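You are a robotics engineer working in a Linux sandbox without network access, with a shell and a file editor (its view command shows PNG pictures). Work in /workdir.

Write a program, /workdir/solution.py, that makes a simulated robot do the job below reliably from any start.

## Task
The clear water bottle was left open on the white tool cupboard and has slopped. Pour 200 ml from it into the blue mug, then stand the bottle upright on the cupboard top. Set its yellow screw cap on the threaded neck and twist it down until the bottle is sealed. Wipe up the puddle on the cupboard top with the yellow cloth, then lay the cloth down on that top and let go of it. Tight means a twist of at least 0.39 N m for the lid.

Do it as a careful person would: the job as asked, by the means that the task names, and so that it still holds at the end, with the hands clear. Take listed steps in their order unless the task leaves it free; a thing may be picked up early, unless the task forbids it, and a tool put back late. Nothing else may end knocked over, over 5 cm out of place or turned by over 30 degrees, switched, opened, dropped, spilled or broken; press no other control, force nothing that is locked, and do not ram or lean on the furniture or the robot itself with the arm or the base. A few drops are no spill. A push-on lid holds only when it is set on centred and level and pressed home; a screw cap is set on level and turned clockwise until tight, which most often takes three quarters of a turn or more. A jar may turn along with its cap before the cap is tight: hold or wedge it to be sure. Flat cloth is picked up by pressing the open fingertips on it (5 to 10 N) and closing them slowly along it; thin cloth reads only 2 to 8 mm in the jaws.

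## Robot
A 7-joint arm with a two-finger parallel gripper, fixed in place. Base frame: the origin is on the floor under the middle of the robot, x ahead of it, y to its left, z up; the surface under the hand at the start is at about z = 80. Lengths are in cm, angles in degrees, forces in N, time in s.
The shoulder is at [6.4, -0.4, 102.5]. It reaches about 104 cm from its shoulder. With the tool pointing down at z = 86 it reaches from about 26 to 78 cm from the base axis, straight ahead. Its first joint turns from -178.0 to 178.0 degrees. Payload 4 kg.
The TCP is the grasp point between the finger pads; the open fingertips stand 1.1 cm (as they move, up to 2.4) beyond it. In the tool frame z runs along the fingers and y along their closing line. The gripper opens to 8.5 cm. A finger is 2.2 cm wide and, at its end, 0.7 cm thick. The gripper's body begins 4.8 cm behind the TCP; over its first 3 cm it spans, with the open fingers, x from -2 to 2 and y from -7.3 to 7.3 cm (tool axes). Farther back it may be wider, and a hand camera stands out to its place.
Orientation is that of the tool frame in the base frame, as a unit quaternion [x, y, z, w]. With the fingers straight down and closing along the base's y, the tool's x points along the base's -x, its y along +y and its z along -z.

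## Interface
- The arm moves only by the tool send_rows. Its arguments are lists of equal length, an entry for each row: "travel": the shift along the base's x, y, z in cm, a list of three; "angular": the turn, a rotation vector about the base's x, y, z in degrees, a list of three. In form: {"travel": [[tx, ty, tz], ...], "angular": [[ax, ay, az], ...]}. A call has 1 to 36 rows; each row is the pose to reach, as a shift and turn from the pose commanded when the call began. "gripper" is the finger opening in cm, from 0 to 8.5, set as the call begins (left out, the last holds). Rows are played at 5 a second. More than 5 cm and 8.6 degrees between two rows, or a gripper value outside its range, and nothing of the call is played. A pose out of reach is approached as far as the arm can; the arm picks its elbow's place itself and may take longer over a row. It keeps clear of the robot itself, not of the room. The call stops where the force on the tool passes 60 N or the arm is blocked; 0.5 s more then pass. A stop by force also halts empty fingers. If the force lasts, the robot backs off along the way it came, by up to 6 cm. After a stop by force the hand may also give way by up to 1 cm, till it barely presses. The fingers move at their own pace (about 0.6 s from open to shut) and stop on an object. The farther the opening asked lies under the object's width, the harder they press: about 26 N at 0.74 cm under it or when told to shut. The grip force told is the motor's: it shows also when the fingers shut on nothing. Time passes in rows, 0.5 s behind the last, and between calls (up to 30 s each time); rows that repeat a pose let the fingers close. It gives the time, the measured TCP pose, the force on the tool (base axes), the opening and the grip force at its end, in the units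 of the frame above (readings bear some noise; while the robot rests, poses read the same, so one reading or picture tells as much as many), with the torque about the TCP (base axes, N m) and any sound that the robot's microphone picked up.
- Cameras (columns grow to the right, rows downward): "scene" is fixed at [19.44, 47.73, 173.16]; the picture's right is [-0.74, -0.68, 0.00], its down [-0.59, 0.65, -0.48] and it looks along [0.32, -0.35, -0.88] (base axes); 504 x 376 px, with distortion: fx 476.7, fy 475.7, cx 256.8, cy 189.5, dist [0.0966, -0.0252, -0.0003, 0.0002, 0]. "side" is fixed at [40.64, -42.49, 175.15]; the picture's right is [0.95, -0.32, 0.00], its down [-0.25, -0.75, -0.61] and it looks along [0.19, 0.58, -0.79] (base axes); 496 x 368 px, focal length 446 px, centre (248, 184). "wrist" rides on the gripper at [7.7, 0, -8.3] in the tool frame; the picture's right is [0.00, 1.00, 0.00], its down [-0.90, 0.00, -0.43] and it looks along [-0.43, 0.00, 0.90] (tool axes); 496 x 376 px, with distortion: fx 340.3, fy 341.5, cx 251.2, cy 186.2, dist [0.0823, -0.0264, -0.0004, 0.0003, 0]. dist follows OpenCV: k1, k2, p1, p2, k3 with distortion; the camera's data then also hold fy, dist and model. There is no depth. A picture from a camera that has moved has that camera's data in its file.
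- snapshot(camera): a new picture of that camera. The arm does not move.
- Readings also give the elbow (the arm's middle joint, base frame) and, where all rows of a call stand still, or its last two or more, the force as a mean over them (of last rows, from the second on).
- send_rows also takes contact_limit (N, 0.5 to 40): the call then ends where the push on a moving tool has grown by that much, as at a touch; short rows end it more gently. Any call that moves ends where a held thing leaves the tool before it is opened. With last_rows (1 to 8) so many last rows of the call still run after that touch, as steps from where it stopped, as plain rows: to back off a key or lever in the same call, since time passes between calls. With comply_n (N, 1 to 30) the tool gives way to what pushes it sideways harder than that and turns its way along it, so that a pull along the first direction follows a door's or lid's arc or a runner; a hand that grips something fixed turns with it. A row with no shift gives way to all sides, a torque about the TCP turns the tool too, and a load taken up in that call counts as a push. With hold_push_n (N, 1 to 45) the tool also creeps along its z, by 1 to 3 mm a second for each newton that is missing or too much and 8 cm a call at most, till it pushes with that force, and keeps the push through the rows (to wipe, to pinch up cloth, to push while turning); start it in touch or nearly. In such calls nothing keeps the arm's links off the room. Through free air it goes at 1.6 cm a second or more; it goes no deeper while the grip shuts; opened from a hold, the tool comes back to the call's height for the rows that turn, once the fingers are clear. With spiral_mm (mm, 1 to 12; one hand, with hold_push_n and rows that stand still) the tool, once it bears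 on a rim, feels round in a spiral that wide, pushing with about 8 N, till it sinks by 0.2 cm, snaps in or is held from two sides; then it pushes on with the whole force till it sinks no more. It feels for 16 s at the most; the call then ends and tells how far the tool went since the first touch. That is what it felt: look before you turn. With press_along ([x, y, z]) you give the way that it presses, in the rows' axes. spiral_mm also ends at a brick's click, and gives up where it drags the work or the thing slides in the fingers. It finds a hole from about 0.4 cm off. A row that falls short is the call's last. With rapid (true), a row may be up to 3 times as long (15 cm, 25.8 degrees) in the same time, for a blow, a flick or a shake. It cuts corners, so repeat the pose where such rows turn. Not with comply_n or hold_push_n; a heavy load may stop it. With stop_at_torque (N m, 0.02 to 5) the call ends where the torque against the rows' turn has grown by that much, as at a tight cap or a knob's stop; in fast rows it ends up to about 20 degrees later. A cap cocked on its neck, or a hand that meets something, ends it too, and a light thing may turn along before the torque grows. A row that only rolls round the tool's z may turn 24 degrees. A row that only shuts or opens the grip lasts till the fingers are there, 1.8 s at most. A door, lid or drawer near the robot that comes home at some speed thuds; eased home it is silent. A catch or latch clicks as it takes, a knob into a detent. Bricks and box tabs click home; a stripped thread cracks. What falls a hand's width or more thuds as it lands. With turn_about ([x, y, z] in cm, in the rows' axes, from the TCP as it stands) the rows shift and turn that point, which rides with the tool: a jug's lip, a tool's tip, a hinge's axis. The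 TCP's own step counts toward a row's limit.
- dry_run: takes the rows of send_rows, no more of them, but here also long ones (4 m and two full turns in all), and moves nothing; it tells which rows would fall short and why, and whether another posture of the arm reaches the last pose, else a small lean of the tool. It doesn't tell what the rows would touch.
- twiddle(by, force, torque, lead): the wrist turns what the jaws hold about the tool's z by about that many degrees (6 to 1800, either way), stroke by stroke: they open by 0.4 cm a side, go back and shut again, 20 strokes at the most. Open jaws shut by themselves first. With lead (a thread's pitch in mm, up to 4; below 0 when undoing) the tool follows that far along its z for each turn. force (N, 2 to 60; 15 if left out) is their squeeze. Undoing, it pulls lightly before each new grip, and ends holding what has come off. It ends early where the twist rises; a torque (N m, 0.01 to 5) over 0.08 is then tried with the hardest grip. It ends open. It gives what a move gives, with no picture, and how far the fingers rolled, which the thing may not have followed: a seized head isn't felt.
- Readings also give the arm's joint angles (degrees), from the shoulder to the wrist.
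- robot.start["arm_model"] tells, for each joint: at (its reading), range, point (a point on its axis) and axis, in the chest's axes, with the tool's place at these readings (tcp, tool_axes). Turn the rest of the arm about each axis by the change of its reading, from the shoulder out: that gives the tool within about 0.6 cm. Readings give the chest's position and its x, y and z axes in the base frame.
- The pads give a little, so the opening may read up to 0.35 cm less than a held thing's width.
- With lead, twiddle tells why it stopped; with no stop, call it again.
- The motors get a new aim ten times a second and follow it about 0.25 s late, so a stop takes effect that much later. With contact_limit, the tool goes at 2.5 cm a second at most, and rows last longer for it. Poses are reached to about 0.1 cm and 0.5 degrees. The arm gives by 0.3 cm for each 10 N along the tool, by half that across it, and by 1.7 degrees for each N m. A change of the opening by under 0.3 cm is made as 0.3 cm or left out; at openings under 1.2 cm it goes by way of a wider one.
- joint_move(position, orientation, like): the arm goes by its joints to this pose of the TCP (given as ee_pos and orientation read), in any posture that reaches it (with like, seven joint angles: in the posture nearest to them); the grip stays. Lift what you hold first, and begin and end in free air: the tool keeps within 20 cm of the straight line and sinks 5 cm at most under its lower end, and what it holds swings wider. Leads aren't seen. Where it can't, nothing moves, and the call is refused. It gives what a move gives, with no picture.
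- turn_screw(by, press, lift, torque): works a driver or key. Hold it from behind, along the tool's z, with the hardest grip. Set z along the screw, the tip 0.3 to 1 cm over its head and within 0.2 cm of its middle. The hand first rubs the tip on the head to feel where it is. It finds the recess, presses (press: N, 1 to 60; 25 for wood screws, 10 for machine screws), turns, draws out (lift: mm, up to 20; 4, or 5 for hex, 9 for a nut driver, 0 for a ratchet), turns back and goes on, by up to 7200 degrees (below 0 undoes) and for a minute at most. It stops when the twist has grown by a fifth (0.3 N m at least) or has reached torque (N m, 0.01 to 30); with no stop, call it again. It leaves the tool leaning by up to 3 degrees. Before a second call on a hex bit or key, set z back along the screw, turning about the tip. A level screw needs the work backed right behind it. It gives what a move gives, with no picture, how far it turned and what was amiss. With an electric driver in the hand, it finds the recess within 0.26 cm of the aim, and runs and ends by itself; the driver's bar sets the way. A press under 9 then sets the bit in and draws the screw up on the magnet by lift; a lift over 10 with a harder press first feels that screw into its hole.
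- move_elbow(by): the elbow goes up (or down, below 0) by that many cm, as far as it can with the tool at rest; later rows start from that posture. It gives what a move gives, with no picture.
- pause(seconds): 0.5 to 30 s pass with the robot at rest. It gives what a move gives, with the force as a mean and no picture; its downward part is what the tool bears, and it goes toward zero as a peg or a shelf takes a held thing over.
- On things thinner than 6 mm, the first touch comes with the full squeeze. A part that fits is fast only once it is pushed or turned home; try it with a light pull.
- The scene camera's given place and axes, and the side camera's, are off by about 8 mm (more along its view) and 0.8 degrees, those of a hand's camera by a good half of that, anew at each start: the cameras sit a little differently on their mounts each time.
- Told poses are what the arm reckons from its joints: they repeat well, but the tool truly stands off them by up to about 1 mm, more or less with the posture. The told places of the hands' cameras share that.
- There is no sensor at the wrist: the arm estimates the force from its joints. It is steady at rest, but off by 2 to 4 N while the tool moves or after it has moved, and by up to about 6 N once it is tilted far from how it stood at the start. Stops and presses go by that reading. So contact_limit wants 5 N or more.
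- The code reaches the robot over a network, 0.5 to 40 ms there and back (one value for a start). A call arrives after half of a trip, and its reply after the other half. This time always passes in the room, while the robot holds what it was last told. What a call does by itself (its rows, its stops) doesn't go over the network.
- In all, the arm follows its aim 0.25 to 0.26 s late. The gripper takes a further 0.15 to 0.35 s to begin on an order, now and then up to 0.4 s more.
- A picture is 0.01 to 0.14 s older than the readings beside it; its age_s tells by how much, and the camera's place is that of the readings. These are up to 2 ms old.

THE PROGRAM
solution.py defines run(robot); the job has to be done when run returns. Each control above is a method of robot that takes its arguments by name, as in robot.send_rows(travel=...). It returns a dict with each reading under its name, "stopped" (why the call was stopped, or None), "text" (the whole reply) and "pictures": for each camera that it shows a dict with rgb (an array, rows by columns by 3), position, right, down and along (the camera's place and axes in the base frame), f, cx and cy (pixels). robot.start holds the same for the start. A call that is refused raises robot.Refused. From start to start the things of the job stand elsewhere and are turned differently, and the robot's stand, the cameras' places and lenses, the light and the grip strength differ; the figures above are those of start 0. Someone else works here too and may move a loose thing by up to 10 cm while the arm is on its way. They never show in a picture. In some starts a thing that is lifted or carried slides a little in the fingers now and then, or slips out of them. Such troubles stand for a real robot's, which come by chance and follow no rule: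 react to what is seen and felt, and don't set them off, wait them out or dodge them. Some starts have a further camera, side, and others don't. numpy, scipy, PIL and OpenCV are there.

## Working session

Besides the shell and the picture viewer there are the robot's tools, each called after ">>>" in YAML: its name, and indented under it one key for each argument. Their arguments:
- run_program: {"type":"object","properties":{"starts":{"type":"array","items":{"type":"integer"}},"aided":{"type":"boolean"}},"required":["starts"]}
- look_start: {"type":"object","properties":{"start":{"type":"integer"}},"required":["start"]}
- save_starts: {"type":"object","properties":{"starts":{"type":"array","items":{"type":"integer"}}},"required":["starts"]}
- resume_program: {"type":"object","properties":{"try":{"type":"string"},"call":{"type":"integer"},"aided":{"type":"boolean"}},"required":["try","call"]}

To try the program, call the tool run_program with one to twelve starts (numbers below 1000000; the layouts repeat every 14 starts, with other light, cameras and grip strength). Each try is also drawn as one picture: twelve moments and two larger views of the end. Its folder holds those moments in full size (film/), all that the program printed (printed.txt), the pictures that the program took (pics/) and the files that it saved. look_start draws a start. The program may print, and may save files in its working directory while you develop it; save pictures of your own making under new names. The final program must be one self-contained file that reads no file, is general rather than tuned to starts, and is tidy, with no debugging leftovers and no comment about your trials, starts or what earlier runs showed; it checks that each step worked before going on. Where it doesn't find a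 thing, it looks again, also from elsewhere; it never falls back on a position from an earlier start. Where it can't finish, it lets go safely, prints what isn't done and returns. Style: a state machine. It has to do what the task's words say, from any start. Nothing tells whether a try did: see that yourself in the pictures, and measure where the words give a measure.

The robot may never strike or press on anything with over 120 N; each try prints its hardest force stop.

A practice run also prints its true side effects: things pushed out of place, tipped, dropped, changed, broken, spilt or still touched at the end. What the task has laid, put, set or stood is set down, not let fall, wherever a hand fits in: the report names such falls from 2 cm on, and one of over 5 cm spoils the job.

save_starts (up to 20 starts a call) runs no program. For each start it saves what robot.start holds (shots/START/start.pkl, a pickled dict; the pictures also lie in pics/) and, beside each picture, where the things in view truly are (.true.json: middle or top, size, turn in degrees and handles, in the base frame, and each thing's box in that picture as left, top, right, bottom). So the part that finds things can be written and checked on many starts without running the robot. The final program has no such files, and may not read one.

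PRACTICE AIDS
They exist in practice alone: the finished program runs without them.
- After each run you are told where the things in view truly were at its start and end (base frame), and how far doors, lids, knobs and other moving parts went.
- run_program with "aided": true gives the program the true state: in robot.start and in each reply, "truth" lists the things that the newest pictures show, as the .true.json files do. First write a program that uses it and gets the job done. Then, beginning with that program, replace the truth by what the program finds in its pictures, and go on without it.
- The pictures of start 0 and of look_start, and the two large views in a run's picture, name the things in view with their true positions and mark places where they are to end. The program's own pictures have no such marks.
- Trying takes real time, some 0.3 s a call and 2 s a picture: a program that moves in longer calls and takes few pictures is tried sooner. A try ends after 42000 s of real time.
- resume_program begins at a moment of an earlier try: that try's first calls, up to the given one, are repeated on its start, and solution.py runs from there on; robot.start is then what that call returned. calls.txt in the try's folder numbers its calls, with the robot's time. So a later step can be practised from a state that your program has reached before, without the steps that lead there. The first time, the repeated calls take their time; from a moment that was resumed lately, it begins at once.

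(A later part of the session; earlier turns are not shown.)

```bash
cd /workdir && cat src/p2_vision.py
```

```text
from p1_core import *


# -------------------------------------------------------------------- seeing

class View:
    """A picture with its camera (x right, y down, z along) and its colours."""

    def __init__(self, picture):
        axes = np.column_stack([picture["right"], picture["down"], picture["along"]])
        self.told = Pose(np.array(picture["position"], float), Rotation.from_matrix(axes).as_matrix())
        self.camera = self.told
        self.lens = np.array([[picture["f"], 0, picture["cx"]],
                              [0, picture.get("fy", picture["f"]), picture["cy"]], [0, 0, 1]], float)
        self.distortion = np.array(picture.get("dist", np.zeros(5)), float)
        rgb = np.asarray(picture["rgb"], np.float32) + 4
        grey = rgb[(rgb.min(2) > 0.7 * rgb.max(2)) & (rgb.min(2) > 60) & (rgb.max(2) < 254)]
        cast = np.median(grey / grey.mean(1, keepdims=True), axis=0) if len(grey) > 500 else np.ones(3)
        self.rgb = rgb / cast.astype(np.float32)
        red, green, blue = self.rgb.transpose(2, 0, 1)
        brightest = np.maximum(self.rgb.max(2), 45)
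        yellowness = (np.minimum(red, green) - blue) / brightest
        self.yellow = np.clip((yellowness - 0.2) / 0.25, 0, 1)
        self.pale_yellow = np.clip((yellowness - 0.11) / 0.2, 0, 1)  # thin things blur into what is behind them
        self.blue = np.clip(((blue - np.maximum(red, 0.7 * green)) / brightest - 0.25) / 0.25, 0, 1)
        self.light = np.log(self.rgb.mean(2))
        self.tint = np.log((green + blue) / (2 * red))  # water is a little blue-green
        self.clear = np.ones(red.shape, np.float32)  # 0 where the hand is in the way
        self.found = {}  # name -> place of each thing that shows

    def project(self, points):
        """Pixels of points in the base frame; far outside for what is beside or behind the camera."""
        x, y, z = np.moveaxis(self.camera.to_local(points), -1, 0)
        outside = np.hypot(x, y) > 1.3 * z
        x, y = x / np.maximum(z, 1e-6), y / np.maximum(z, 1e-6)
        k1, k2, p1, p2, k3 = self.distortion
        r2 = np.minimum(x * x + y * y, 2.0)
        gain = 1 + r2 * (k1 + r2 * (k2 + r2 * k3))
        column = x * gain + 2 * p1 * x * y + p2 * (r2 + 2 * x * x)
        row = y * gain + 2 * p2 * x * y + p1 * (r2 + 2 * y * y)
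        pixels = np.stack([column, row], -1) * np.diag(self.lens)[:2] + self.lens[:2, 2]
        return np.where(outside[..., None], np.clip(pixels * 3, -3000, 3000) - (z <= 0)[..., None] * 9000, pixels)

    def slopes(self, pixels):
        """Rays through pixels in the camera's axes, each with z = 1."""
        flat = cv2.undistortPoints(np.array(pixels, float).reshape(-1, 1, 2), self.lens, self.distortion)[:, 0]
        return np.column_stack([flat, np.ones(len(flat))])

    def on_level(self, pixels, height):
        """Where the rays through pixels meet a level above the cupboard top."""
        rays = self.slopes(pixels) @ self.camera.R.T
        return self.camera.p + rays * ((TOP + height - self.camera.p[2]) / rays[:, 2:])

    def sample(self, image, points):
        """An image's values at a table of points, NaN where they do not show."""
        pixels = self.project(points).astype(np.float32)
        return cv2.remap(np.where(self.clear > 0, image, np.float32(np.nan)), pixels[..., 0], pixels[..., 1],
                         cv2.INTER_LINEAR, borderValue=np.nan)

    def paint(self, points):
        """Mask of the convex body with these corners."""
        mask = np.zeros(self.clear.shape, np.uint8)
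        hull = cv2.convexHull(np.round(self.project(points) * 16).astype(np.int32))
        return cv2.fillConvexPoly(mask, hull, 255, cv2.LINE_AA, 4).astype(np.float32) / 255

    def hide_fingers(self, tool, opening):
        half, tip = opening / 2, fingertip(opening)
        for side in (-1, 1):
            corners = [(x * wide, side * (half + y), z) for x in (-1, 1)
                       for wide, z, out in ((1.5, tip + 0.3, 1.2), (1.7, -1.5, 2.4), (2.2, -3.0, 2.8))
                       for y in (-0.35, out)]
            self.clear[self.paint(tool.to_base(corners)) > 0] = 0


# Round things: colour, radius, heights of the coloured part's foot and top, radius of the
# opening on top, and the least fit at which the thing counts as seen.
Shape = namedtuple("Shape", "colour radius low high mouth least")
SHAPES = dict(
    cap=Shape("yellow", CAP_RADIUS - 0.03, 0.0, CAP_HEIGHT - 0.05, 0.0, 0.45),
    bottle=Shape("pale_yellow", RING_RADIUS, RING_HEIGHT, RING_HEIGHT + 0.45, 1.3, 0.25),
    mug=Shape("blue", MUG_RADIUS, 0.2, MUG_HEIGHT, 3.6, 0.22),
    tape=Shape("blue", TAPE_RADIUS, 0.0, TAPE_HEIGHT, 4.1, 0.55))
CAPPED = Shape("yellow", CAP_RADIUS - 0.03, RING_HEIGHT, CAP_SEAT + CAP_HEIGHT - 0.05, 0.0, 0.45)


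def match_shape(view, shape, foot):
    """Slides a round thing's outline over its colour; gives how well it fits and where its foot is."""
    middle = (shape.low + shape.high) / 2
    colour = getattr(view, shape.colour) * view.clear
    for reach in (0.8, 0.25, 0.1):
        anchor = view.project(at_height(foot, middle))
        size = view.lens[0, 0] * shape.radius / np.linalg.norm(at_height(foot, middle) - view.camera.p)
        ends = cylinder(foot, shape.radius, shape.high, shape.low)
        body = view.paint(ends)
        if not 3 < size < 150 or body.sum() < 20:
            return 0.0, foot
        coloured = body * (1 - view.paint(circle(at_height(foot, shape.high), shape.mouth)) * (shape.mouth > 0))
        width = 2 * int(max(2, size / 4)) + 1
        around = cv2.dilate(body, cv2.getStructuringElement(cv2.MORPH_ELLIPSE, (width, width))) - coloured
        x, y, w, h = cv2.boundingRect(np.uint8(coloured + around > 0))
        pad = int(max(3, reach * size))
        window = np.pad(colour, pad)[y:y + h + 2 * pad, x:x + w + 2 * pad]
        fits = cv2.matchTemplate(cv2.GaussianBlur(window, (0, 0), 1.2),
                                 (coloured - around)[y:y + h, x:x + w], cv2.TM_CCORR)
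        foot = at_height(view.on_level(anchor + peak(fits) - pad, middle)[0], 0)
    pixels = view.project(ends)
    whole = (pixels > 1).all() and (pixels < np.array(colour.shape[::-1]) - 2).all()
    if not whole or (coloured * view.clear).sum() < 0.93 * coloured.sum():
        return 0.0, foot
    return (colour * coloured).sum() / coloured.sum() - 1.5 * (colour * around).sum() / around.sum(), foot


def peak(scores):
    """Column and row of the highest score, to a fraction of a cell."""
    row, column = np.array(np.unravel_index(scores[1:-1, 1:-1].argmax(), np.subtract(scores.shape, 2))) + 1
    lines = scores[row, column - 1:column + 2], scores[row - 1:row + 2, column]
    return np.array([column, row]) + [np.clip((c - a) / max(4 * b - 2 * a - 2 * c, 1e-6), -1, 1) for a, b, c in lines]


def refine(scores, guess, steps, reach=4):
    """The best of ever finer grids round a guess, and its score."""
    grid = np.array(list(product(range(-reach, reach + 1), repeat=len(guess))), float)
    for step in steps:
        guesses = guess + grid * step
        found = scores(guesses)
        guess = guesses[found.argmax()]
    return guess, found.max()


def blobs(mask, least):
    """Outlines of a mask's patches of at least so many pixels, the largest first."""
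    outlines, _ = cv2.findContours(np.uint8(mask), cv2.RETR_EXTERNAL, cv2.CHAIN_APPROX_NONE)
    sized = [(cv2.contourArea(cv2.convexHull(outline)), outline[:, 0]) for outline in outlines]
    return [outline for area, outline in sorted(sized, key=lambda pair: -pair[0]) if area >= least]


def furniture_marks(gap):
    """Pairs of points on the furniture, so far apart, of which the first looks darker than the second."""
    left, right, front, high = CABINET_LEFT, CABINET_RIGHT, CABINET_FRONT, CABINET_HEIGHT
    pairs = []

    def add(start, end, count, dark, bright):
        pairs.extend((point + dark, point + bright) for point in np.linspace(start, end, count))

    half = gap / 2
    for side in (-1, 1):
        add((side * HALF_WIDTH, -17, 0), (side * HALF_WIDTH, 10, 0), 7, (side * half, 0, 0), (-side * half, 0, 0))
    add((-37, HALF_DEPTH, 0), (left - 2, HALF_DEPTH, 0), 16, (0, min(half, 1), 0), (0, -half, 0))
    drawers = (right - left - 1.3) / 4, (high - 0.5) / 3
    if gap > 1.5:
        add((-37, -HALF_DEPTH - 2, 0), (37, -HALF_DEPTH - 2, 0), 16, (0, -half, 0), (0, half, 0))
        add((left + 2, front, 0), (right - 2, front, 0), 12, (0, 0, 3.5), (0, -gap, 0))
        add((left + 2, front, high), (right - 2, front, high), 12, (0, 0, -4.5), (0, gap, 0))
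        for u, out in ((left, -1), (right, 1)):
            add((u, front, 4), (u, front, high - 5), 8, (-3 * out, 0, 0), (half * out, 0, 0))
        for column, row in product(range(4), range(3)):
            u, h = left + 0.65 + (column + 0.5) * drawers[0], row * drawers[1]
            add((u, front, h), (u, front, h), 1, (0, -0.8, 5.3), (0, 0, 7.6))
        return np.array(pairs)
    for side in (-1, 1):
        add((-37, -HALF_DEPTH - 0.15, 0), (37, -HALF_DEPTH - 0.15, 0), 24, (0, 0, 0), (0, side * gap, 0))
        for column, row in product(range(5), range(3)):
            u, h = left + 0.65 + column * drawers[0], row * drawers[1]
            if 0 <= column + side / 2 <= 4:
                add((u, front, h + 1.8), (u, front, h + 4.2), 2, (side * gap, 0, 0), (0, 0, 0))
        for column, row in product(range(4), range(4)):
            u, h = left + 0.65 + (column + 0.5) * drawers[0], 0.25 + row * drawers[1]
            if 0 <= row + side / 2 <= 3:
                add((u - 3.6, front, h), (u + 3.6, front, h), 2, (0, 0, side * gap), (0, 0, 0))
    return np.array(pairs)


def frame_at(place):
    """The cupboard's frame for a place given as (x, y, heading)."""
    return Pose(at_height(place, 0), rotation(UP, place[2]))


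def furniture_scores(views, marks, blur, places):
    """How well the furniture's marks show for each of its places (x, y, heading)."""
    total = np.zeros(len(places))
    for view in views:
        light = cv2.GaussianBlur(view.light, (0, 0), blur)
        for index in np.array_split(np.arange(len(places)), len(places) // 1500 + 1):
            points = marks.reshape(-1, 3) @ rotation(UP, places[index, 2]).transpose(0, 2, 1)
            points += np.column_stack([places[index, :2], np.full(len(index), TOP)])[:, None]
            seen = view.sample(light, points)
            total[index] += np.nansum(np.tanh((seen[:, 1::2] - seen[:, ::2]) / 0.25), axis=1)
    return total / len(marks)


def refine_furniture(views, place, stages):
    """Narrows the furniture's place down in stages of (gap of the marks, step, blur); gives it with its score."""
    for gap, step, blur in stages:
        scores = partial(furniture_scores, views, furniture_marks(gap), blur)
        place, score = refine(scores, place, [step * np.array([1, 1, 1.6])], 3)
    return place, score


def search_furniture(views, cloth):
    """The furniture's place, given a point on its top and that its front faces the robot."""
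    u, v, heading = np.array(list(product(np.arange(-34, 35, 2.0), np.arange(-14, 15, 2.0), range(0, 360, 4)))).T
    turns = rotation(UP, heading)
    middles = cloth - u[:, None] * turns[:, :, 0] - v[:, None] * turns[:, :, 1]
    facing = (middles[:, :2] * turns[:, :2, 1]).sum(1) > HALF_DEPTH + 10
    places = np.column_stack([middles[:, :2], heading])[facing]
    scores = furniture_scores(views, furniture_marks(4.0), 3.0, places)
    refined = [refine_furniture(views, places[i], [(2.0, 0.6, 1.5)]) for i in np.argsort(-scores)[:12]]
    return max(refined, key=itemgetter(1))[0]


def round_edge(view, image, contrast, radius, middles, mask=None):
    """How clearly an image falls off outwards across a level circle, for each middle that it may have."""
    inner, outer = (middles[:, None] + circle(np.zeros(3), radius + beyond, 72) for beyond in (-0.09, 0.09))
    steps = np.tanh((view.sample(image, inner) - view.sample(image, outer)) / contrast)
    if mask is not None:
        steps *= view.sample(mask, outer)
    return np.nansum(steps, axis=1) / steps.shape[1]


def water_in_mug(view):
    """What the mug holds (ml), by the depth of the water's edge under the rim; None if no edge shows."""
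    whiteness = cv2.GaussianBlur(np.log(view.rgb[..., 0] / view.rgb[..., 2]), (0, 0), 0.7)

    def rim_at(offsets):
        return at_height(view.found["mug"], MUG_HEIGHT) + offsets @ view.camera.R.T

    offset, _ = refine(lambda offsets: round_edge(view, whiteness, 0.4, MUG_RADIUS - 0.1, rim_at(offsets)),
                       np.zeros(3), np.outer([1, 0.35, 0.12], [0.12, 0.12, 0.4]), 5)
    rim, depths = rim_at(offset), np.arange(0.6, MUG_HEIGHT - MUG_FLOOR, 0.02)
    scores = round_edge(view, cv2.GaussianBlur(view.tint, (0, 0), 1.2), 0.08, MUG_BORE, rim - np.outer(depths, UP),
                        view.paint(circle(rim, MUG_BORE + 0.1)))
    if scores.max() < 0.07:
        return None
    weights = np.maximum(scores - 0.7 * scores.max(), 0) * (np.abs(depths - depths[scores.argmax()]) < 0.4)
    return np.pi * MUG_BORE ** 2 * (MUG_HEIGHT - MUG_FLOOR - np.average(depths, weights=weights))


def wet_patches(view, room, cell=0.25):
    """Outlines of the patches on the top that are darker and bluer than the paint round them."""
    u, v = np.meshgrid(np.arange(1.5 - HALF_WIDTH, HALF_WIDTH - 1.5, cell),
                       np.arange(0.7 - HALF_DEPTH, HALF_DEPTH - 2, cell))
    points = room.frame.to_base(np.stack([u, v, 0 * u], -1))
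    cabinet = list(product((CABINET_LEFT - 1, CABINET_RIGHT + 1), (CABINET_FRONT - 2, WALL), (0, CABINET_HEIGHT)))
    hidden = view.paint(room.frame.to_base(cabinet)) + cv2.dilate(view.yellow + view.blue, np.ones((7, 7)))
    for _, foot, radius, height in room.cylinders():
        hidden += view.paint(cylinder(foot, radius + 0.6, height))
    bare = view.sample(hidden, points) < 0.1
    if bare.sum() * cell ** 2 < 100:
        return []
    wet = bare
    for image, least in ((-view.light, 0.04), (view.tint, 0.02)):
        values = view.sample(cv2.GaussianBlur(image, (0, 0), 1.5), points)
        values = np.where(bare, values - np.median(values[bare]), 0) / least
        paint = cv2.medianBlur(np.uint8(np.clip(128 + 10 * values, 0, 255)), int(9 / cell) * 2 + 1)
        wet = wet & (values - (paint - 128.0) / 10 > 1)
    wet = cv2.morphologyEx(np.uint8(wet), cv2.MORPH_OPEN, np.ones((4, 4)))
    return [points[outline[:, 1], outline[:, 0]] for outline in blobs(wet, 1.5 / cell ** 2)]
```

```bash
cd /workdir && cat src/p3_eyes.py
```

```text
from p2_vision import *


class Eyes:
    """Takes pictures and keeps the room up to date. The sightings of things that
    stand still also tell how the hand camera really sits on its mount."""

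    def __init__(self, robot, arm, room):
        self.robot, self.arm, self.room = robot, arm, room
        self.shapes = dict(SHAPES)
        self.fixed = {name: View(picture) for name, picture in robot.start["pictures"].items() if name != "wrist"}
        self.known_blue = dict.fromkeys(self.fixed, False)
        self.learn_blue()
        self.error = np.zeros(6)  # shift and turn of the hand camera, in its own axes
        self.views = []
        self.tracks = []  # one for each stay of a thing at one place
        self.current = {}  # name -> its present track
        first = self._hand_view(robot.start["pictures"]["wrist"])
        self.mount = Pose(arm.pose.to_local(first.told.p), arm.pose.R.T @ first.told.R)

    def _hand_view(self, picture):
        view = View(picture)
        view.camera = self._corrected(view.told, self.error)
        view.hide_fingers(self.arm.pose, self.arm.width)
        self.views.append(view)
        return view

    @staticmethod
    def _corrected(told, error):
        return Pose(told.to_base(error[:3]), told.R @ Rotation.from_rotvec(error[3:], degrees=True).as_matrix())

    def pose_for(self, target, heading, pitch, distance, roll=0.0):
        """Tool pose from which the camera sees a target a little above the picture's middle."""
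        along = direction(heading, pitch)
        x, y, z = pointing(heading, pitch + 6).T
        axes = rotation(along, roll) @ np.column_stack([y, -x, z]) @ self.mount.R.T
        return Pose(target - distance * along - axes @ self.mount.p, axes)

    def snap(self):
        return self._hand_view(self.robot.snapshot(camera="wrist")["pictures"]["wrist"])

    def look(self, skip=()):
        """Takes a picture with the hand camera and notes the things in it."""
        view = self.snap()
        self.note(view, skip)
        return view

    def note(self, view, skip=()):
        """Enters what a picture shows; a thing that is off its old line of sight has been moved."""
        for name, foot in self._round_things(view, skip).items():
            shape, track = self.shapes[name], self.current.get(name)
            anchor = at_height(foot, (shape.low + shape.high) / 2)
            ray = anchor - view.camera.p
            if not track or np.linalg.norm(np.cross(track["anchor"] - anchor, unit(ray))) > 0.4 + np.linalg.norm(ray) / 50:
                track = self.current[name] = dict(anchor=anchor, sightings=[])
                self.tracks.append(track)
            track["sightings"].append((view.told, unit(ray @ view.camera.R)))
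            view.found[name] = foot
        self._adjust()
        if "mug" in view.found:
            self._note_handle(view)
        self._note_cloth(view)
        self._note_puddle(view)

    def forget(self, name):
        """Drops what is known of a thing's place."""
        for table in (self.current, self.room.places, self.room.outlines):
            table.pop(name, None)

    def is_sure_of(self, name):
        """Whether two pictures have shown a round thing at the same place."""
        return name in self.current and len(self.current[name]["sightings"]) > 1

    def _round_things(self, view, skip):
        """The round things that show: each is tried where it was, and on the patches of its colour."""
        guesses = [(name, foot) for name, foot in self.room.places.items() if name in self.shapes]
        for name, shape in self.shapes.items():
            for outline in blobs(getattr(view, shape.colour) * view.clear > 0.4, 25)[:8]:
                guess = view.on_level((outline.min(0) + outline.max(0)) / 2, (shape.low + shape.high) / 2)[0]
                width = np.ptp(outline, axis=0).max() * view.camera.to_local(guess)[2] / view.lens[0, 0]
                strayed = self.is_sure_of(name) and apart(guess, self.room.places[name]) > 15
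                if 0.6 < width / (2 * shape.radius) < 2.2 and self.room.on_top(guess, -4.0) and not strayed:
                    guesses.append((name, guess))
        matches = [(*match_shape(view, self.shapes[name], guess), name) for name, guess in guesses if name not in skip]
        things, taken = {}, np.zeros_like(view.clear)
        for fit, foot, name in sorted(matches, key=lambda match: -match[0]):
            shape = self.shapes[name]
            if fit > shape.least and name not in things:
                body = view.paint(cylinder(foot, shape.radius, shape.high, shape.low)) * getattr(view, shape.colour)
                if (body * taken).sum() < 0.5 * body.sum():
                    things[name], taken = foot, np.maximum(taken, body > 0)
        return things

    def _adjust(self):
        """Fits the camera's mounting error and the things' places to all sightings."""
        if not self.tracks:
            return
        index, told, rays = zip(*[(i, told, ray) for i, track in enumerate(self.tracks)
                                  for told, ray in track["sightings"]])
        eyes, axes = np.array([pose.p for pose in told]), np.array([pose.R for pose in told])
        anchors = np.array([track["anchor"] for track in self.tracks])

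        def misses(guess):
            anchors[:, :2] = guess[6:].reshape(-1, 2)
            offsets = np.einsum("nij,ni->nj", axes, anchors[list(index)] - eyes) - guess[:3]
            offsets = offsets @ Rotation.from_rotvec(guess[3:6], degrees=True).as_matrix()
            noise = 0.04 + 0.0015 * offsets[:, 2:]
            return np.concatenate([(np.cross(offsets, rays) / noise).ravel(), guess[:3] / 0.4, guess[3:6] / 0.4])

        fit = least_squares(misses, np.concatenate([self.error, anchors[:, :2].ravel()]), loss="soft_l1", f_scale=2)
        self.error = fit.x[:6]
        for track, place in zip(self.tracks, fit.x[6:].reshape(-1, 2)):
            track["anchor"][:2] = place
        for view in self.views:
            view.camera = self._corrected(view.told, self.error)
        self.room.places.update({name: at_height(track["anchor"], 0) for name, track in self.current.items()})

    def _note_handle(self, view):
        """Votes for the heading of the mug's handle: blue beside the mug's own outline."""
        foot = self.room.places["mug"]
        body = view.paint(cylinder(foot, MUG_RADIUS + 0.4, MUG_HEIGHT))
        headings = np.arange(0, 360, 10)
        bow = [(5.0, 8.0), (6.2, 7.6), (7.1, 6.4), (7.2, 5.0), (6.5, 3.6), (5.2, 2.7)]
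        points = np.array([[at_height(foot + out * direction(heading), h) for out, h in bow] for heading in headings])
        votes = np.nansum(view.sample((view.blue - 0.5) * (1 - body), points), axis=1)
        track = self.current["mug"]
        track["votes"] = track.get("votes", 0) + votes + (np.roll(votes, 1) + np.roll(votes, -1)) / 2
        self.room.handle = headings[track["votes"].argmax()]

    def _note_cloth(self, view):
        """Takes the cloth's outline from a picture that shows all of it."""
        outlines = blobs(view.yellow * view.clear > 0.5, 1500)
        if outlines:
            inner = cv2.erode(view.clear, np.ones((5, 5)), borderValue=0)
            outline = view.on_level(cv2.approxPolyDP(outlines[0], 1.5, True)[:, 0], 0.4)
            if (len(outline) > 2 and area_of(outline) > 50 and self.room.on_top(middle_of(outline))
                    and inner[outlines[0][:, 1], outlines[0][:, 0]].mean() > 0.93):
                self.room.outlines["cloth"] = outline
                view.found["cloth"] = middle_of(outline)

    def _note_puddle(self, view):
        """Keeps the largest wet patch seen, as a picture may show only a part of it."""
        patches = wet_patches(view, self.room)
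        if patches:
            self.room.outlines["puddle"] = max(patches[0], self.room.outlines.get("puddle", patches[0]), key=area_of)
            view.found["puddle"] = middle_of(patches[0])

    def guess_cupboard(self):
        """Places the cupboard roughly, starting from the cloth on it; False if no picture shows the cloth."""
        views = [*self.fixed.values(), *self.views]
        outlines = [view.on_level(outline, 0.4) for view in views for outline in blobs(view.yellow > 0.5, 400)[:1]]
        outlines = [outline for outline in outlines if 100 < area_of(outline) < 900]
        if not outlines:
            return False
        self.room.outlines["cloth"] = max(outlines, key=area_of)
        self.room.frame = frame_at(search_furniture(views, middle_of(self.room.outlines["cloth"])))
        return True

    def fit_cupboard(self):
        """Places the cupboard closely, from the hand camera's pictures; gives how well it fits."""
        stages = [(4.0, 1.0, 4.0), (2.0, 0.5, 2.5), (0.9, 0.3, 1.5), (0.7, 0.12, 1.0), (0.7, 0.04, 1.0)]
        place, fit = refine_furniture(self.views, np.array([*self.room.frame.p[:2], self.room.ahead - 90]), stages)
        self.room.frame = frame_at(place)
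        return fit

    def renew_fixed(self):
        """Takes new pictures with the fixed cameras."""
        self.fixed = {name: View(self.robot.snapshot(camera=name)["pictures"][name]) for name in self.fixed}

    def learn_blue(self):
        """Notes where the fixed cameras' pictures show blue while the mug's place is known."""
        for name, view in self.fixed.items():
            self.known_blue[name] |= cv2.dilate(view.blue, np.ones((5, 5))) > 0.25

    def mug_has_moved(self):
        """Whether a fixed camera now shows blue near the mug where there was none before."""
        self.renew_fixed()
        mug, shares = self.room.places["mug"], []
        for name, view in self.fixed.items():
            new = (view.blue > 0.6) * ~self.known_blue[name] * view.paint(cylinder(mug, 15.0, MUG_HEIGHT))
            shares.append(new.sum() / max(view.paint(cylinder(mug, MUG_RADIUS, MUG_HEIGHT)).sum(), 100))
        return max(shares, default=0.0) > 0.04

    def height_of_grip(self, axes):
        """How high on the bottle the fingers are, given its axes (x up, z away from the hand).

        The neck ring is just out of the picture until the bottle slides down; None if it does not show.
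        """
        view, heights = self.snap(), GRASP_HEIGHT + np.arange(-1, 3.2, 0.05)

        def yellow(up, sideways):
            points = [[(RING_HEIGHT + up - height, y, -RING_RADIUS) for y in sideways] for height in heights]
            return np.nan_to_num(view.sample(view.yellow, Pose(self.arm.pose.p, axes).to_base(points))).mean(1)

        middle = np.linspace(-0.5, 0.5, 5)
        scores = yellow(0.08, middle) - yellow(-0.12, middle) - yellow(0.15, (-2.3, -2.1, 2.1, 2.3))
        return np.average(heights, weights=scores > 0.6) if scores.max() > 0.6 else None


# ------------------------------------------------------------------- pouring

def bottle_volume(level, tilt=0.0):
    """Water (ml) under a level, taken from the middle of the foot, in a bottle tilted so far."""
    height, slice_ = np.linspace(BORE_HEIGHTS[0], BOTTLE_HEIGHT, 210, retstep=True)
    radius, tilt = np.interp(height, BORE_HEIGHTS, BORE_RADII), np.radians(max(tilt, 1.0))
    cut = np.clip((np.asarray(level)[..., None] - height * np.cos(tilt)) / np.sin(tilt) / radius, -1, 1)
    return (radius ** 2 * (np.pi - np.arccos(cut) + cut * np.sqrt(1 - cut * cut))).sum(-1) * slice_


class Flow:
    """Reckons how much has run out of the bottle.

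    It follows many guesses of the first fill and of the true tilt through a model of
    the flow over the lip, and weighs them by how the bottle gets lighter. The force
    reading is steady only while the arm rests, so each rest has an offset of its own.
    """
    WEIR = 30.0  # ml a second with the water 1 cm over the lip
    LAG = 0.25  # seconds, of the arm behind its rows
    ROW = 0.2  # seconds
    ON, BACK = 4.0, 5.0  # degrees a row

    def __init__(self, fill, doubt):
        heads, tilts = np.linspace(0, 8, 161), np.arange(121)
        lips = BOTTLE_HEIGHT * np.cos(np.radians(tilts)) - LIP_RADIUS * np.sin(np.radians(tilts))
        # ml a second, by tilt and content
        self.table = np.array([np.interp(np.arange(520), bottle_volume(lip + heads, tilt), self.WEIR * heads ** 2)
                               for tilt, lip in zip(tilts, lips)])
        self.safe_tilt = tilts[self.table[:, int(fill + 2.5 * doubt)] == 0].max() - 3.0  # nothing flows yet
        fills, self.skews = np.array(list(product(np.linspace(-3, 3, 61), np.linspace(-3, 3, 19)))).T
        self.prior = fills ** 2 + self.skews ** 2
        self.first = np.maximum(fill + doubt * fills, 0)
        self.left = self.first.copy()
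        self.time, self.tilt, self.rests = 0.0, 0.0, []

    @property
    def weights(self):
        """How likely each guess is; a stray weighing counts for little."""
        misfit = self.prior + sum(5 * np.log1p(((rest - np.median(rest, axis=0)) / 2.6) ** 2).sum(0)
                                  for rest in self.rests if rest)
        weights = np.exp((misfit.min() - misfit) / 2)
        return weights / weights.sum()

    @property
    def poured(self):
        return self.weights @ (self.first - self.left)

    @property
    def remaining(self):
        return self.weights @ self.left

    def _drain(self, left, seconds, tilt_at):
        """What is left after that time, with the tilt given for each moment of it."""
        count = int(seconds / 0.05) + 1
        for moment in (np.arange(count) + 0.5) * seconds / count:
            cells = np.broadcast_arrays(tilt_at(moment), left)
            left = left - seconds / count * map_coordinates(self.table, cells, order=1, mode="nearest")
        return left

    def turned(self, rows, tilt, time):
        """Notes a call that turned the bottle to this tilt over its last rows, and ended then."""
        end = time - self.time - 0.5 + self.LAG
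        self.left = self._drain(self.left, time - self.time, lambda moment: self.skews + np.interp(
            moment, [end - rows * self.ROW, end], [self.tilt, tilt]))
        self.time, self.tilt = time, tilt
        self.rests.append([])

    def weighed(self, upward_force, tilt, time):
        """Notes the mean force over a short rest that ended then. It is of no use if the arm still crept."""
        middle = self._drain(self.left, time - 0.5 - self.time, lambda _: tilt + self.skews)
        if abs(tilt - self.tilt) < 0.3:
            self.rests[-1].append(upward_force / 0.00981 + middle)
        self.left, self.time, self.tilt = self._drain(middle, 0.5, lambda _: tilt + self.skews), time, tilt

    def outcomes(self, further, waits, caution=0.0):
        """Totals poured if the bottle is turned on by these angles, kept there so long and turned back."""
        further, waits = np.broadcast_arrays(np.atleast_1d(further), waits)
        guesses = np.searchsorted(np.cumsum(self.weights), np.linspace(0.02, 0.98, 25))[:, None]
        turning = np.ceil(further / self.ON) * self.ROW
        start, back = self.tilt + self.skews[guesses], self.LAG + turning + waits

        def tilt_at(moment):
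            return (start + further * np.clip((moment - self.LAG) / np.maximum(turning, 1e-6), 0, 1)
                    - np.maximum(moment - back, 0) * self.BACK / self.ROW)

        more = self.left[guesses] - self._drain(self.left[guesses], back.max() + 1.0, tilt_at)
        return self.poured + more.mean(0) + caution * more.std(0)
```

```bash
cd /workdir && cat src/p4_job.py; cat dev/harness.py dev/stage1.py
```

```text
from p3_eyes import *


# ------------------------------------------------------------------ planning

CARRY_HEIGHT = 1.8  # of the bottle's foot
CAP_OPENING = 5.0
PAST_CAP = 2.2  # what lies so far aside shows just beside a cap in the fingers
CLOTH_OPENING = 6.5
WEDGE_TILT = 40.0
WEDGE_TWIST = 36.0

Stroke = namedtuple("Stroke", "heading lean span")
Wedge = namedtuple("Wedge", "grip stood tilting away slide")


def bottle_balls(tool, foot, heights=(3, 7, 11, 13, 17, 20.5)):
    """Balls round the upright bottle, in the frame of the tool that holds it."""
    return np.array([[*tool.to_local(foot + h * UP), np.interp(h, [13, 19], [BOTTLE_RADIUS, 1.6])] for h in heights])


def cap_grip(under, heading, lean, tip_height):
    """Tool pose with the pads on a cap, given the middle of the cap's underside."""
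    axes = pointing(heading, 90 - lean)
    off_middle = 0.45 * np.sin(np.radians(lean)) * axes[:, 0]
    return Pose(under + tip_height * UP - fingertip(2 * CAP_RADIUS) * axes[:, 2] + off_middle, axes)


def sighting(foot, axes, aside=5.0):
    """Tool pose from which the hand camera sees the bottle's neck, so far aside from the fingers' line."""
    return Pose(at_height(foot, RING_HEIGHT + 0.2) - axes @ [aside, 0, 8.8], axes)


def tips_at(point, height, heading, lean, opening=0.0):
    """Tool pose with the fingertips' lower edge that high over a point."""
    axes = pointing(heading, 90 - lean)
    return Pose(at_height(point, height + 1.1 * np.sin(np.radians(lean))) - fingertip(opening) * axes[:, 2], axes)


class Moves:
    """Chooses how each step is done, for the room as it is and the arm as it stands."""

    def __init__(self, arm, kinematics, room):
        self.arm, self.kinematics, self.room = arm, kinematics, room
        self.planner = Planner(kinematics, room)
        self.rate = self.planner.rate
        self.grip_pitch, self.grip_height = 0.0, GRASP_HEIGHT  # of the hand on the bottle

    def view(self, camera_pose, target, distance, turn, pitch, roll):
        """A place to look at a point from, turned about so far left of straight at the wall."""
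        def plan(more_turn, more_pitch, farther):
            heading, reach = self.room.ahead + turn + more_turn, distance + farther
            if not self.room.in_sight(target - reach * direction(heading, pitch + more_pitch), target):
                return None
            found = self.rate([camera_pose(target, heading, pitch + more_pitch, reach, roll)], 8.5,
                              penalty=abs(more_turn) / 90 + abs(more_pitch) / 30 + abs(farther) / 20)
            return found and found._replace(cost=found.cost + np.abs(found.joints - self.arm.joints).max() / 300)

        return best(plan(*option) for option in product(range(-60, 61, 15), (-16, -8, 0, 8, 16), (-6, 0, 6, 12)))

    # The bottle, held by its body

    def grasp(self):
        def plan(turn, pitch, opening):
            grasp = Pose(at_height(self.room.places["bottle"], GRASP_HEIGHT), pointing(self.room.ahead + turn, pitch))
            return self.rate(dense([grasp.backed(9).moved(11 * UP), grasp.backed(5.5), grasp]), opening, ("bottle",),
                             penalty=abs(turn + 15) / 300 + (pitch - 10) / 40 + (8.5 - opening) / 2,
                             detail=(pitch, opening))

        return best(plan(*option) for option in product(range(-88, 73, 8), (10, 18, 26), (8.5, 7.5)))

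    def bottle_pose(self, foot, heading):
        """Tool pose with the upright bottle in the hand."""
        return Pose(foot + self.grip_height * UP, pointing(heading, self.grip_pitch))

    def pour_pose(self, heading, side, tilt):
        """Tool pose with the bottle tilted to one side and its lip led over the mug."""
        towards = direction(heading + 90 * side)
        short = np.interp(tilt, [0, 55, 72], [11.5, 2.0, 0.8])
        height = np.interp(tilt, [0, 30, 60, 75, 82, 90, 100],
                           [BOTTLE_HEIGHT + CARRY_HEIGHT, 21.2, 15.7, 13.1, 12.1, 11.2, 10.6])
        for_camera = np.interp(tilt, [60, 85], [0, (self.grip_pitch - 10) / 14])  # it passes the mug's rim
        lip = at_height(self.room.places["mug"] - short * towards, height + for_camera)
        upright = self.bottle_pose(lip - BOTTLE_HEIGHT * UP - LIP_RADIUS * towards, heading)
        return upright.turned(np.cross(UP, towards), tilt, lip)

    def _with_bottle(self, path, skip=(), **options):
        load = bottle_balls(self.arm.pose, self.arm.pose.p - self.grip_height * UP)
        return self.rate(path, self.arm.width, skip, load, (self.arm.bend,), **options)

    def _carry(self, goal):
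        """The way for the upright bottle to a pose: direct, or round by the open part of the top."""
        here = self.arm.pose
        ways = [[]] + [[Pose(self.room.point(u, v, here.height), axes)] for axes in (goal.R, here.R)
                       for u, v in ((-20, 4), (-20, -3), (-30, -3), (-14, -10))]
        plans = []
        for way in ways:
            plans.append(self._with_bottle(dense([here, *way, goal]), penalty=0.2 * len(way), detail=[*way, goal]))
            if plans[0] and plans[0].cost < 0.4:
                break
        return best(plans)

    def pour(self):
        plans = []
        for turn, side in product(range(-80, 81, 10), (1, -1)):
            heading = self.room.ahead + turn
            tilting = [self.pour_pose(heading, side, tilt) for tilt in np.linspace(0, 98, 11)]
            over_handle = max(0.0, -direction(heading + 90 * side) @ direction(self.room.handle)) ** 6
            hand = self.rate(tilting, self.arm.width, bends=(self.arm.bend,))
            tip = hand and self._with_bottle(tilting, ("mug",), penalty=hand.cost / 2 + 0.3 * over_handle + abs(turn + 20) / 300)
            way = tip and self._carry(tilting[0])
            plans.append(way and way._replace(cost=way.cost + tip.cost, detail=(way.detail, heading, side)))
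        return best(plans)

    def bare_spots(self, radius, skip=()):
        """Points of the top that have a bare, dry patch of that radius round them, with its size."""
        spots = (self.room.point(u, v) for u, v in product(np.arange(-34, 20, 1.0), np.arange(-15, 16, 1.0)))
        return [(spot, free) for spot in spots if (free := self.room.free_radius(spot, skip)) > radius]

    def stand(self):
        """Where to stand the bottle: near the corner, in easy reach and with room to turn the hand."""
        room = self.room

        def drawback(spot, free):
            elbow_room = room.distance(at_height(spot, 25), ("top", *room.places))
            return (apart(spot, room.point(CABINET_LEFT - 12, WALL - 12)) / 30 + max(0, 4.5 - free) / 2
                    + max(0, apart(spot, self.kinematics.shoulder) - 61) / 25 + max(0, 12 - elbow_room) / 5
                    + max(0, 15 - apart(spot, room.places["cap"])) / 4)

        chosen = None
        for cost, spot in sorted(((drawback(*each), each[0]) for each in self.bare_spots(3.3)), key=itemgetter(0))[::2]:
            if chosen and cost > chosen.cost - 0.25:
                break
            for heading in room.ahead + np.arange(-75, 61, 15):
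                down = self.bottle_pose(spot, heading)
                leave = self.rate(dense([down, down.backed(6), down.backed(9).moved(11 * UP)]), 8.5,
                                  bends=(self.arm.bend,))
                way = leave and self._carry(down.moved(CARRY_HEIGHT * UP))
                turn = np.linalg.norm(turn_between(self.arm.pose.R, down.R))
                chosen = best([chosen, way and leave._replace(cost=cost + way.cost + leave.cost + turn / 400,
                                                              detail=way.detail)])
        return chosen

    # The cap

    def _hides(self, tool, point):
        """A penalty if the hand camera would see a yellow thing at that point against the cloth."""
        ray = point - tool.to_base([7.7, 0, -8.3])
        behind = point + ray * (TOP - point[2]) / ray[2]
        outline = self.room.outlines["cloth"][:, :2].astype(np.float32)
        return np.clip(1 + cv2.pointPolygonTest(outline, (behind[0], behind[1]), True) / 4, 0, 1)

    def _stroke(self, lean):
        """The best stroke for running the cap down with the tool leaning so far."""
        under = at_height(self.room.places["bottle"], CAP_SEAT + 0.2)

        def plan(turn, span):
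            stroke = Stroke(self.room.ahead + turn + span / 2, lean, span)
            grip = cap_grip(under, stroke.heading, lean, 0.25)
            hover = sighting(under, grip.R, PAST_CAP)
            path = [hover, grip.moved(3 * UP), grip, *arc(grip, -UP, span, under, 15)]
            return self.rate(path, CAP_OPENING, ("bottle", "cap"), bends=(1,), detail=stroke,
                             penalty=(110 - span) / 150 + lean / 20 + self._hides(hover, under))

        return best(plan(*option) for option in product(range(-180, 180, 10), (110, 80, 55)))

    def pick_cap(self):
        """Picks the cap up so that the hand can also set it on and run it down."""
        plans = []
        for lean in (0, 10, 20, 30, 38):
            stroke = self._stroke(lean)
            for turn in range(-180, 180, 20) if stroke else ():
                grip = cap_grip(self.room.places["cap"], stroke.detail.heading + turn, lean,
                                0.2 + 1.1 * np.sin(np.radians(lean)))
                high = grip.raised_to(stroke.path[0].height)
                path = dense([grip.moved(6.5 * UP), grip, high, stroke.path[0]])
                plans.append(self.rate(path, CAP_OPENING, ("cap",), bends=(1,), penalty=stroke.cost + abs(turn) / 900,
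                                       detail=(grip, high, stroke.detail)))
            if best(plans) and best(plans).cost < (lean + 10) / 20:
                break
        return best(plans)

    def wedge(self):
        """Plans the grip on the cap and the way into the corner, with the twist at its end."""
        room, foot = self.room, self.room.places["bottle"]
        under = at_height(foot, CAP_SEAT)
        plans = []
        for skew, slide in product((0, -8, 8, -16, 16), (4, 7, 10, 13, 16)):
            inwards = room.ahead - 45 + skew
            away = -direction(inwards)
            pivot = room.point(CABINET_LEFT - 2.8, WALL - 2.2) + FOOT_RADIUS * np.cos(np.radians(WEDGE_TILT)) * away
            start = pivot + (slide - FOOT_RADIUS) * away
            track = np.linspace(pivot + 2 * away, start, 6)
            if min(room.free_radius(point, ("bottle",)) for point in track) < 3.2:
                continue
            # A cap that is not on its thread shows by coming down beside the neck.
            carrying = apart(start, foot) / 30 + 1.5 * (apart(start, foot) < 3.4)
            for lean, turn in product((0, 10, 20, 30, 38), (0, -15, 15)):
                grip = cap_grip(under, inwards + WEDGE_TWIST / 2 + turn, lean, 0.1)
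                stood = grip.moved(start - foot)
                tilting = arc(stood, np.cross(UP, away), WEDGE_TILT, start + FOOT_RADIUS * away, 2.5)
                wedged = tilting[-1].moved(-slide * away)
                axis = direction(inwards, 90 - WEDGE_TILT)
                path = (dense([sighting(foot, grip.R), grip.moved(3 * UP), grip, stood])
                        + tilting[3::4] + through([tilting[-1], wedged])
                        + arc(wedged, axis, WEDGE_TWIST, wedged.to_base(grip.to_local(under)), 12))
                plans.append(self.rate(path, 4.0, ("bottle",), bottle_balls(grip, foot, (6, 10, 13)),
                                       penalty=lean / 20 + abs(skew) / 20 + abs(turn) / 40 + carrying,
                                       detail=Wedge(grip, stood, tilting, away, slide)))
        return best(plans)

    # The cloth

    def pinch(self):
        def plan(turn, lean):
            pinch = tips_at(self.room.place_of("cloth"), 0.5, self.room.ahead + turn, lean, CLOTH_OPENING)
            return self.rate(dense([pinch.moved(18 * UP), pinch]), CLOTH_OPENING, bends=(1,),
                             penalty=lean / 20 + abs(turn + 90) / 200)

        return best(plan(*option) for option in product(range(-150, 91, 15), (0, 10, 20)))

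    def _lanes(self):
        """Ends of the strokes that cover the puddle, kept off the things beside it."""
        room = self.room
        local = room.frame.to_local(room.outlines["puddle"])
        low, high = local.min(0), local.max(0)
        ends = []
        for lane, v in enumerate(np.linspace(low[1] + 0.6, high[1] - 0.6, int((high[1] - low[1]) / 3) + 2)):
            points = [room.point(u, v) for u in np.arange(low[0] - 3.5, high[0] + 1.5, 0.5)]
            points = [point for point in points if room.free_radius(point, ("puddle", "cloth")) > 5.8]
            ends += [points[0], points[-1]][::(-1) ** lane] if points else []
        return ends

    def wipe(self):
        here, ends = self.arm.pose, self._lanes()

        def plan(turn, lean):
            poses = [tips_at(end, 1.7, self.room.ahead + turn, lean) for end in ends]
            above = poses[0].moved(-12 * self.room.frame.R[:, 0]).raised_to(here.height)
            return self.rate(dense([here, above, *poses]), 0.7, bends=(self.arm.bend,),
                             penalty=lean / 30 + abs(turn + 90) / 200, detail=(above, poses))

        return best(plan(*option) for option in product(range(-150, 31, 15), (0, 10, 20, 30, 40))) if ends else None
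"""dev wrapper: logs the states, compares with the truth; never part of the solution"""
import sys,time,pickle,os; sys.path[:0]=['/workdir/src','/workdir/dev']
import p5_job as J
from p5_job import *
np.set_printoptions(precision=2,suppress=True,linewidth=220)
LOG=[]
class Spy:
    def __init__(s,robot):
        s.r=robot; s.start=robot.start; s.Refused=robot.Refused; s.truth={}; s.n=0; s.t0=time.time(); s.calls=[]; s.see(robot.start); s.job=None; s.state=''
    def see(s,r):
        for t in r.get('truth',[]): s.truth[t['name']]=t
    def __getattr__(s,name):
        def f(**k):
            s.n+=1
            if s.n>600 or time.time()-s.t0>3000: raise RuntimeError('budget')
            try: r=getattr(s.r,name)(**k)
            except s.Refused as e:
                s.calls.append(dict(n=s.n,call=name,state=s.state,args=k,refused=str(e),truth={})); LOG.append('   ! %d %s refused: %s %s'%(s.n,name,e,np.round(k.get('like',0)))); raise
            s.see(r)
            e={x:r[x] for x in r if x not in('pictures','text','truth','arm_model')}; e.update(n=s.n,call=name,state=s.state,args=k,truth=dict(s.truth))
            if name=='snapshot': e['pic']=r['pictures'][k['camera']]; e['ee']=s.last; 
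            if 'ee_pos' in r: s.last=(r['ee_pos'],r['orientation'],r['grip_width'])
            s.calls.append(e)
            if r.get('sound') or (r.get('stopped') and 'changed by as much' not in r['stopped']): LOG.append('   ! %d %s %s %s'%(s.n,name,r.get('stopped'),r.get('sound')))
            return r
        return f
NAMES={'bottle':'water bottle','cap':'lid','mug':'mug','tape':'masking tape'}
def true_place(spy,n):
    t=spy.truth.get(NAMES[n])
    if t is None: return None
    p=np.array(t['centre'],float)
    return p-1.9*direction(t['yaw']) if n=='mug' else p
def rel(spy):
    l,b=spy.truth['lid'],spy.truth['water bottle']; ax=unit(np.array(l['centre'])-b['centre']); xs=[]
    for t in (l,b):
        h=direction(t['yaw']); xs.append(unit(h-UP*(h@ax)/ax[2]))
    return np.degrees(np.arctan2(np.cross(xs[0],xs[1])@ax,xs[0]@xs[1]))
def errors(job):
    spy=job.arm.robot; out=[]
    if not spy.truth or job.room.frame is None: return ''
    for n,p in job.room.places.items():
        t=true_place(spy,n)
        if t is not None: out.append('%s %.2f'%(n,apart(p,t)))
    st=spy.state
    if st in('pour','check_mug'): out.append('ML %.0f left %.0f'%(job.in_mug,job.fill[0]))
    if st in('set_cap','thread_cap','tighten_cap','twist_in_corner','check_top') and 'lid' in spy.truth: out.append('REL %.1f lid z %.1f'%(rel(spy),spy.truth['lid']['centre'][2]))
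    if job.held=='bottle' and st in('take_bottle','pour'): out.append('inhand %s'%job.arm.pose.to_local(spy.truth['water bottle']['centre']))
    return ' '.join(out)
def make(robot,quiet=False):
    spy=Spy(robot); job=Job(spy); spy.job=job
    for n in ['survey','take_bottle','pour','stand_bottle','check_mug','take_cap','set_cap','thread_cap','tighten_cap','take_cloth','wipe','lay_cloth','check_top','check_puddle','put_cap_back','look_round','release_bottle','regrip_cap','cap_came_off','twist_in_corner']:
        if hasattr(job,n):
            def wrap(fn,n=n):
                def g():
                    spy.state=n; n0=spy.n; t0=time.process_time()
                    try: return fn()
                    finally: LOG.append('%s #%d-%d t=%.0f cpu=%.0f | %s'%(n,n0+1,spy.n,job.arm.time,time.process_time()-t0,errors(job)))
                g.__name__=n; return g
            setattr(job,n,wrap(getattr(job,n)))
    job.with_bottle=job.pour
    mo=job.meter_out
    def meter_out(flow,*a):
        r=mo(flow,*a); LOG.append('   flow poured %.0f fill %.0f'%(flow.poured,flow.poured+flow.remaining)); return r
    job.meter_out=meter_out
    tw=job.twist
    def twist(*a):
        r=tw(*a); LOG.append('   twist %.2f squeeze %.0f'%(r,job.arm.squeeze)); return r
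    job.twist=twist
    return spy,job
def finish(spy,job):
    st={k:v for k,v in spy.start.items()}
    pickle.dump(dict(start=st,calls=spy.calls),open('calls.pkl','wb'))
    open('log.txt','w').write('\n'.join(LOG)+'\n')
from harness import *
def run(robot):
    spy,job=make(robot)
    try: job.run()
    finally:
        finish(spy,job); print(' / '.join(l.split(' #')[0] for l in LOG if not l.startswith(' ')))
```

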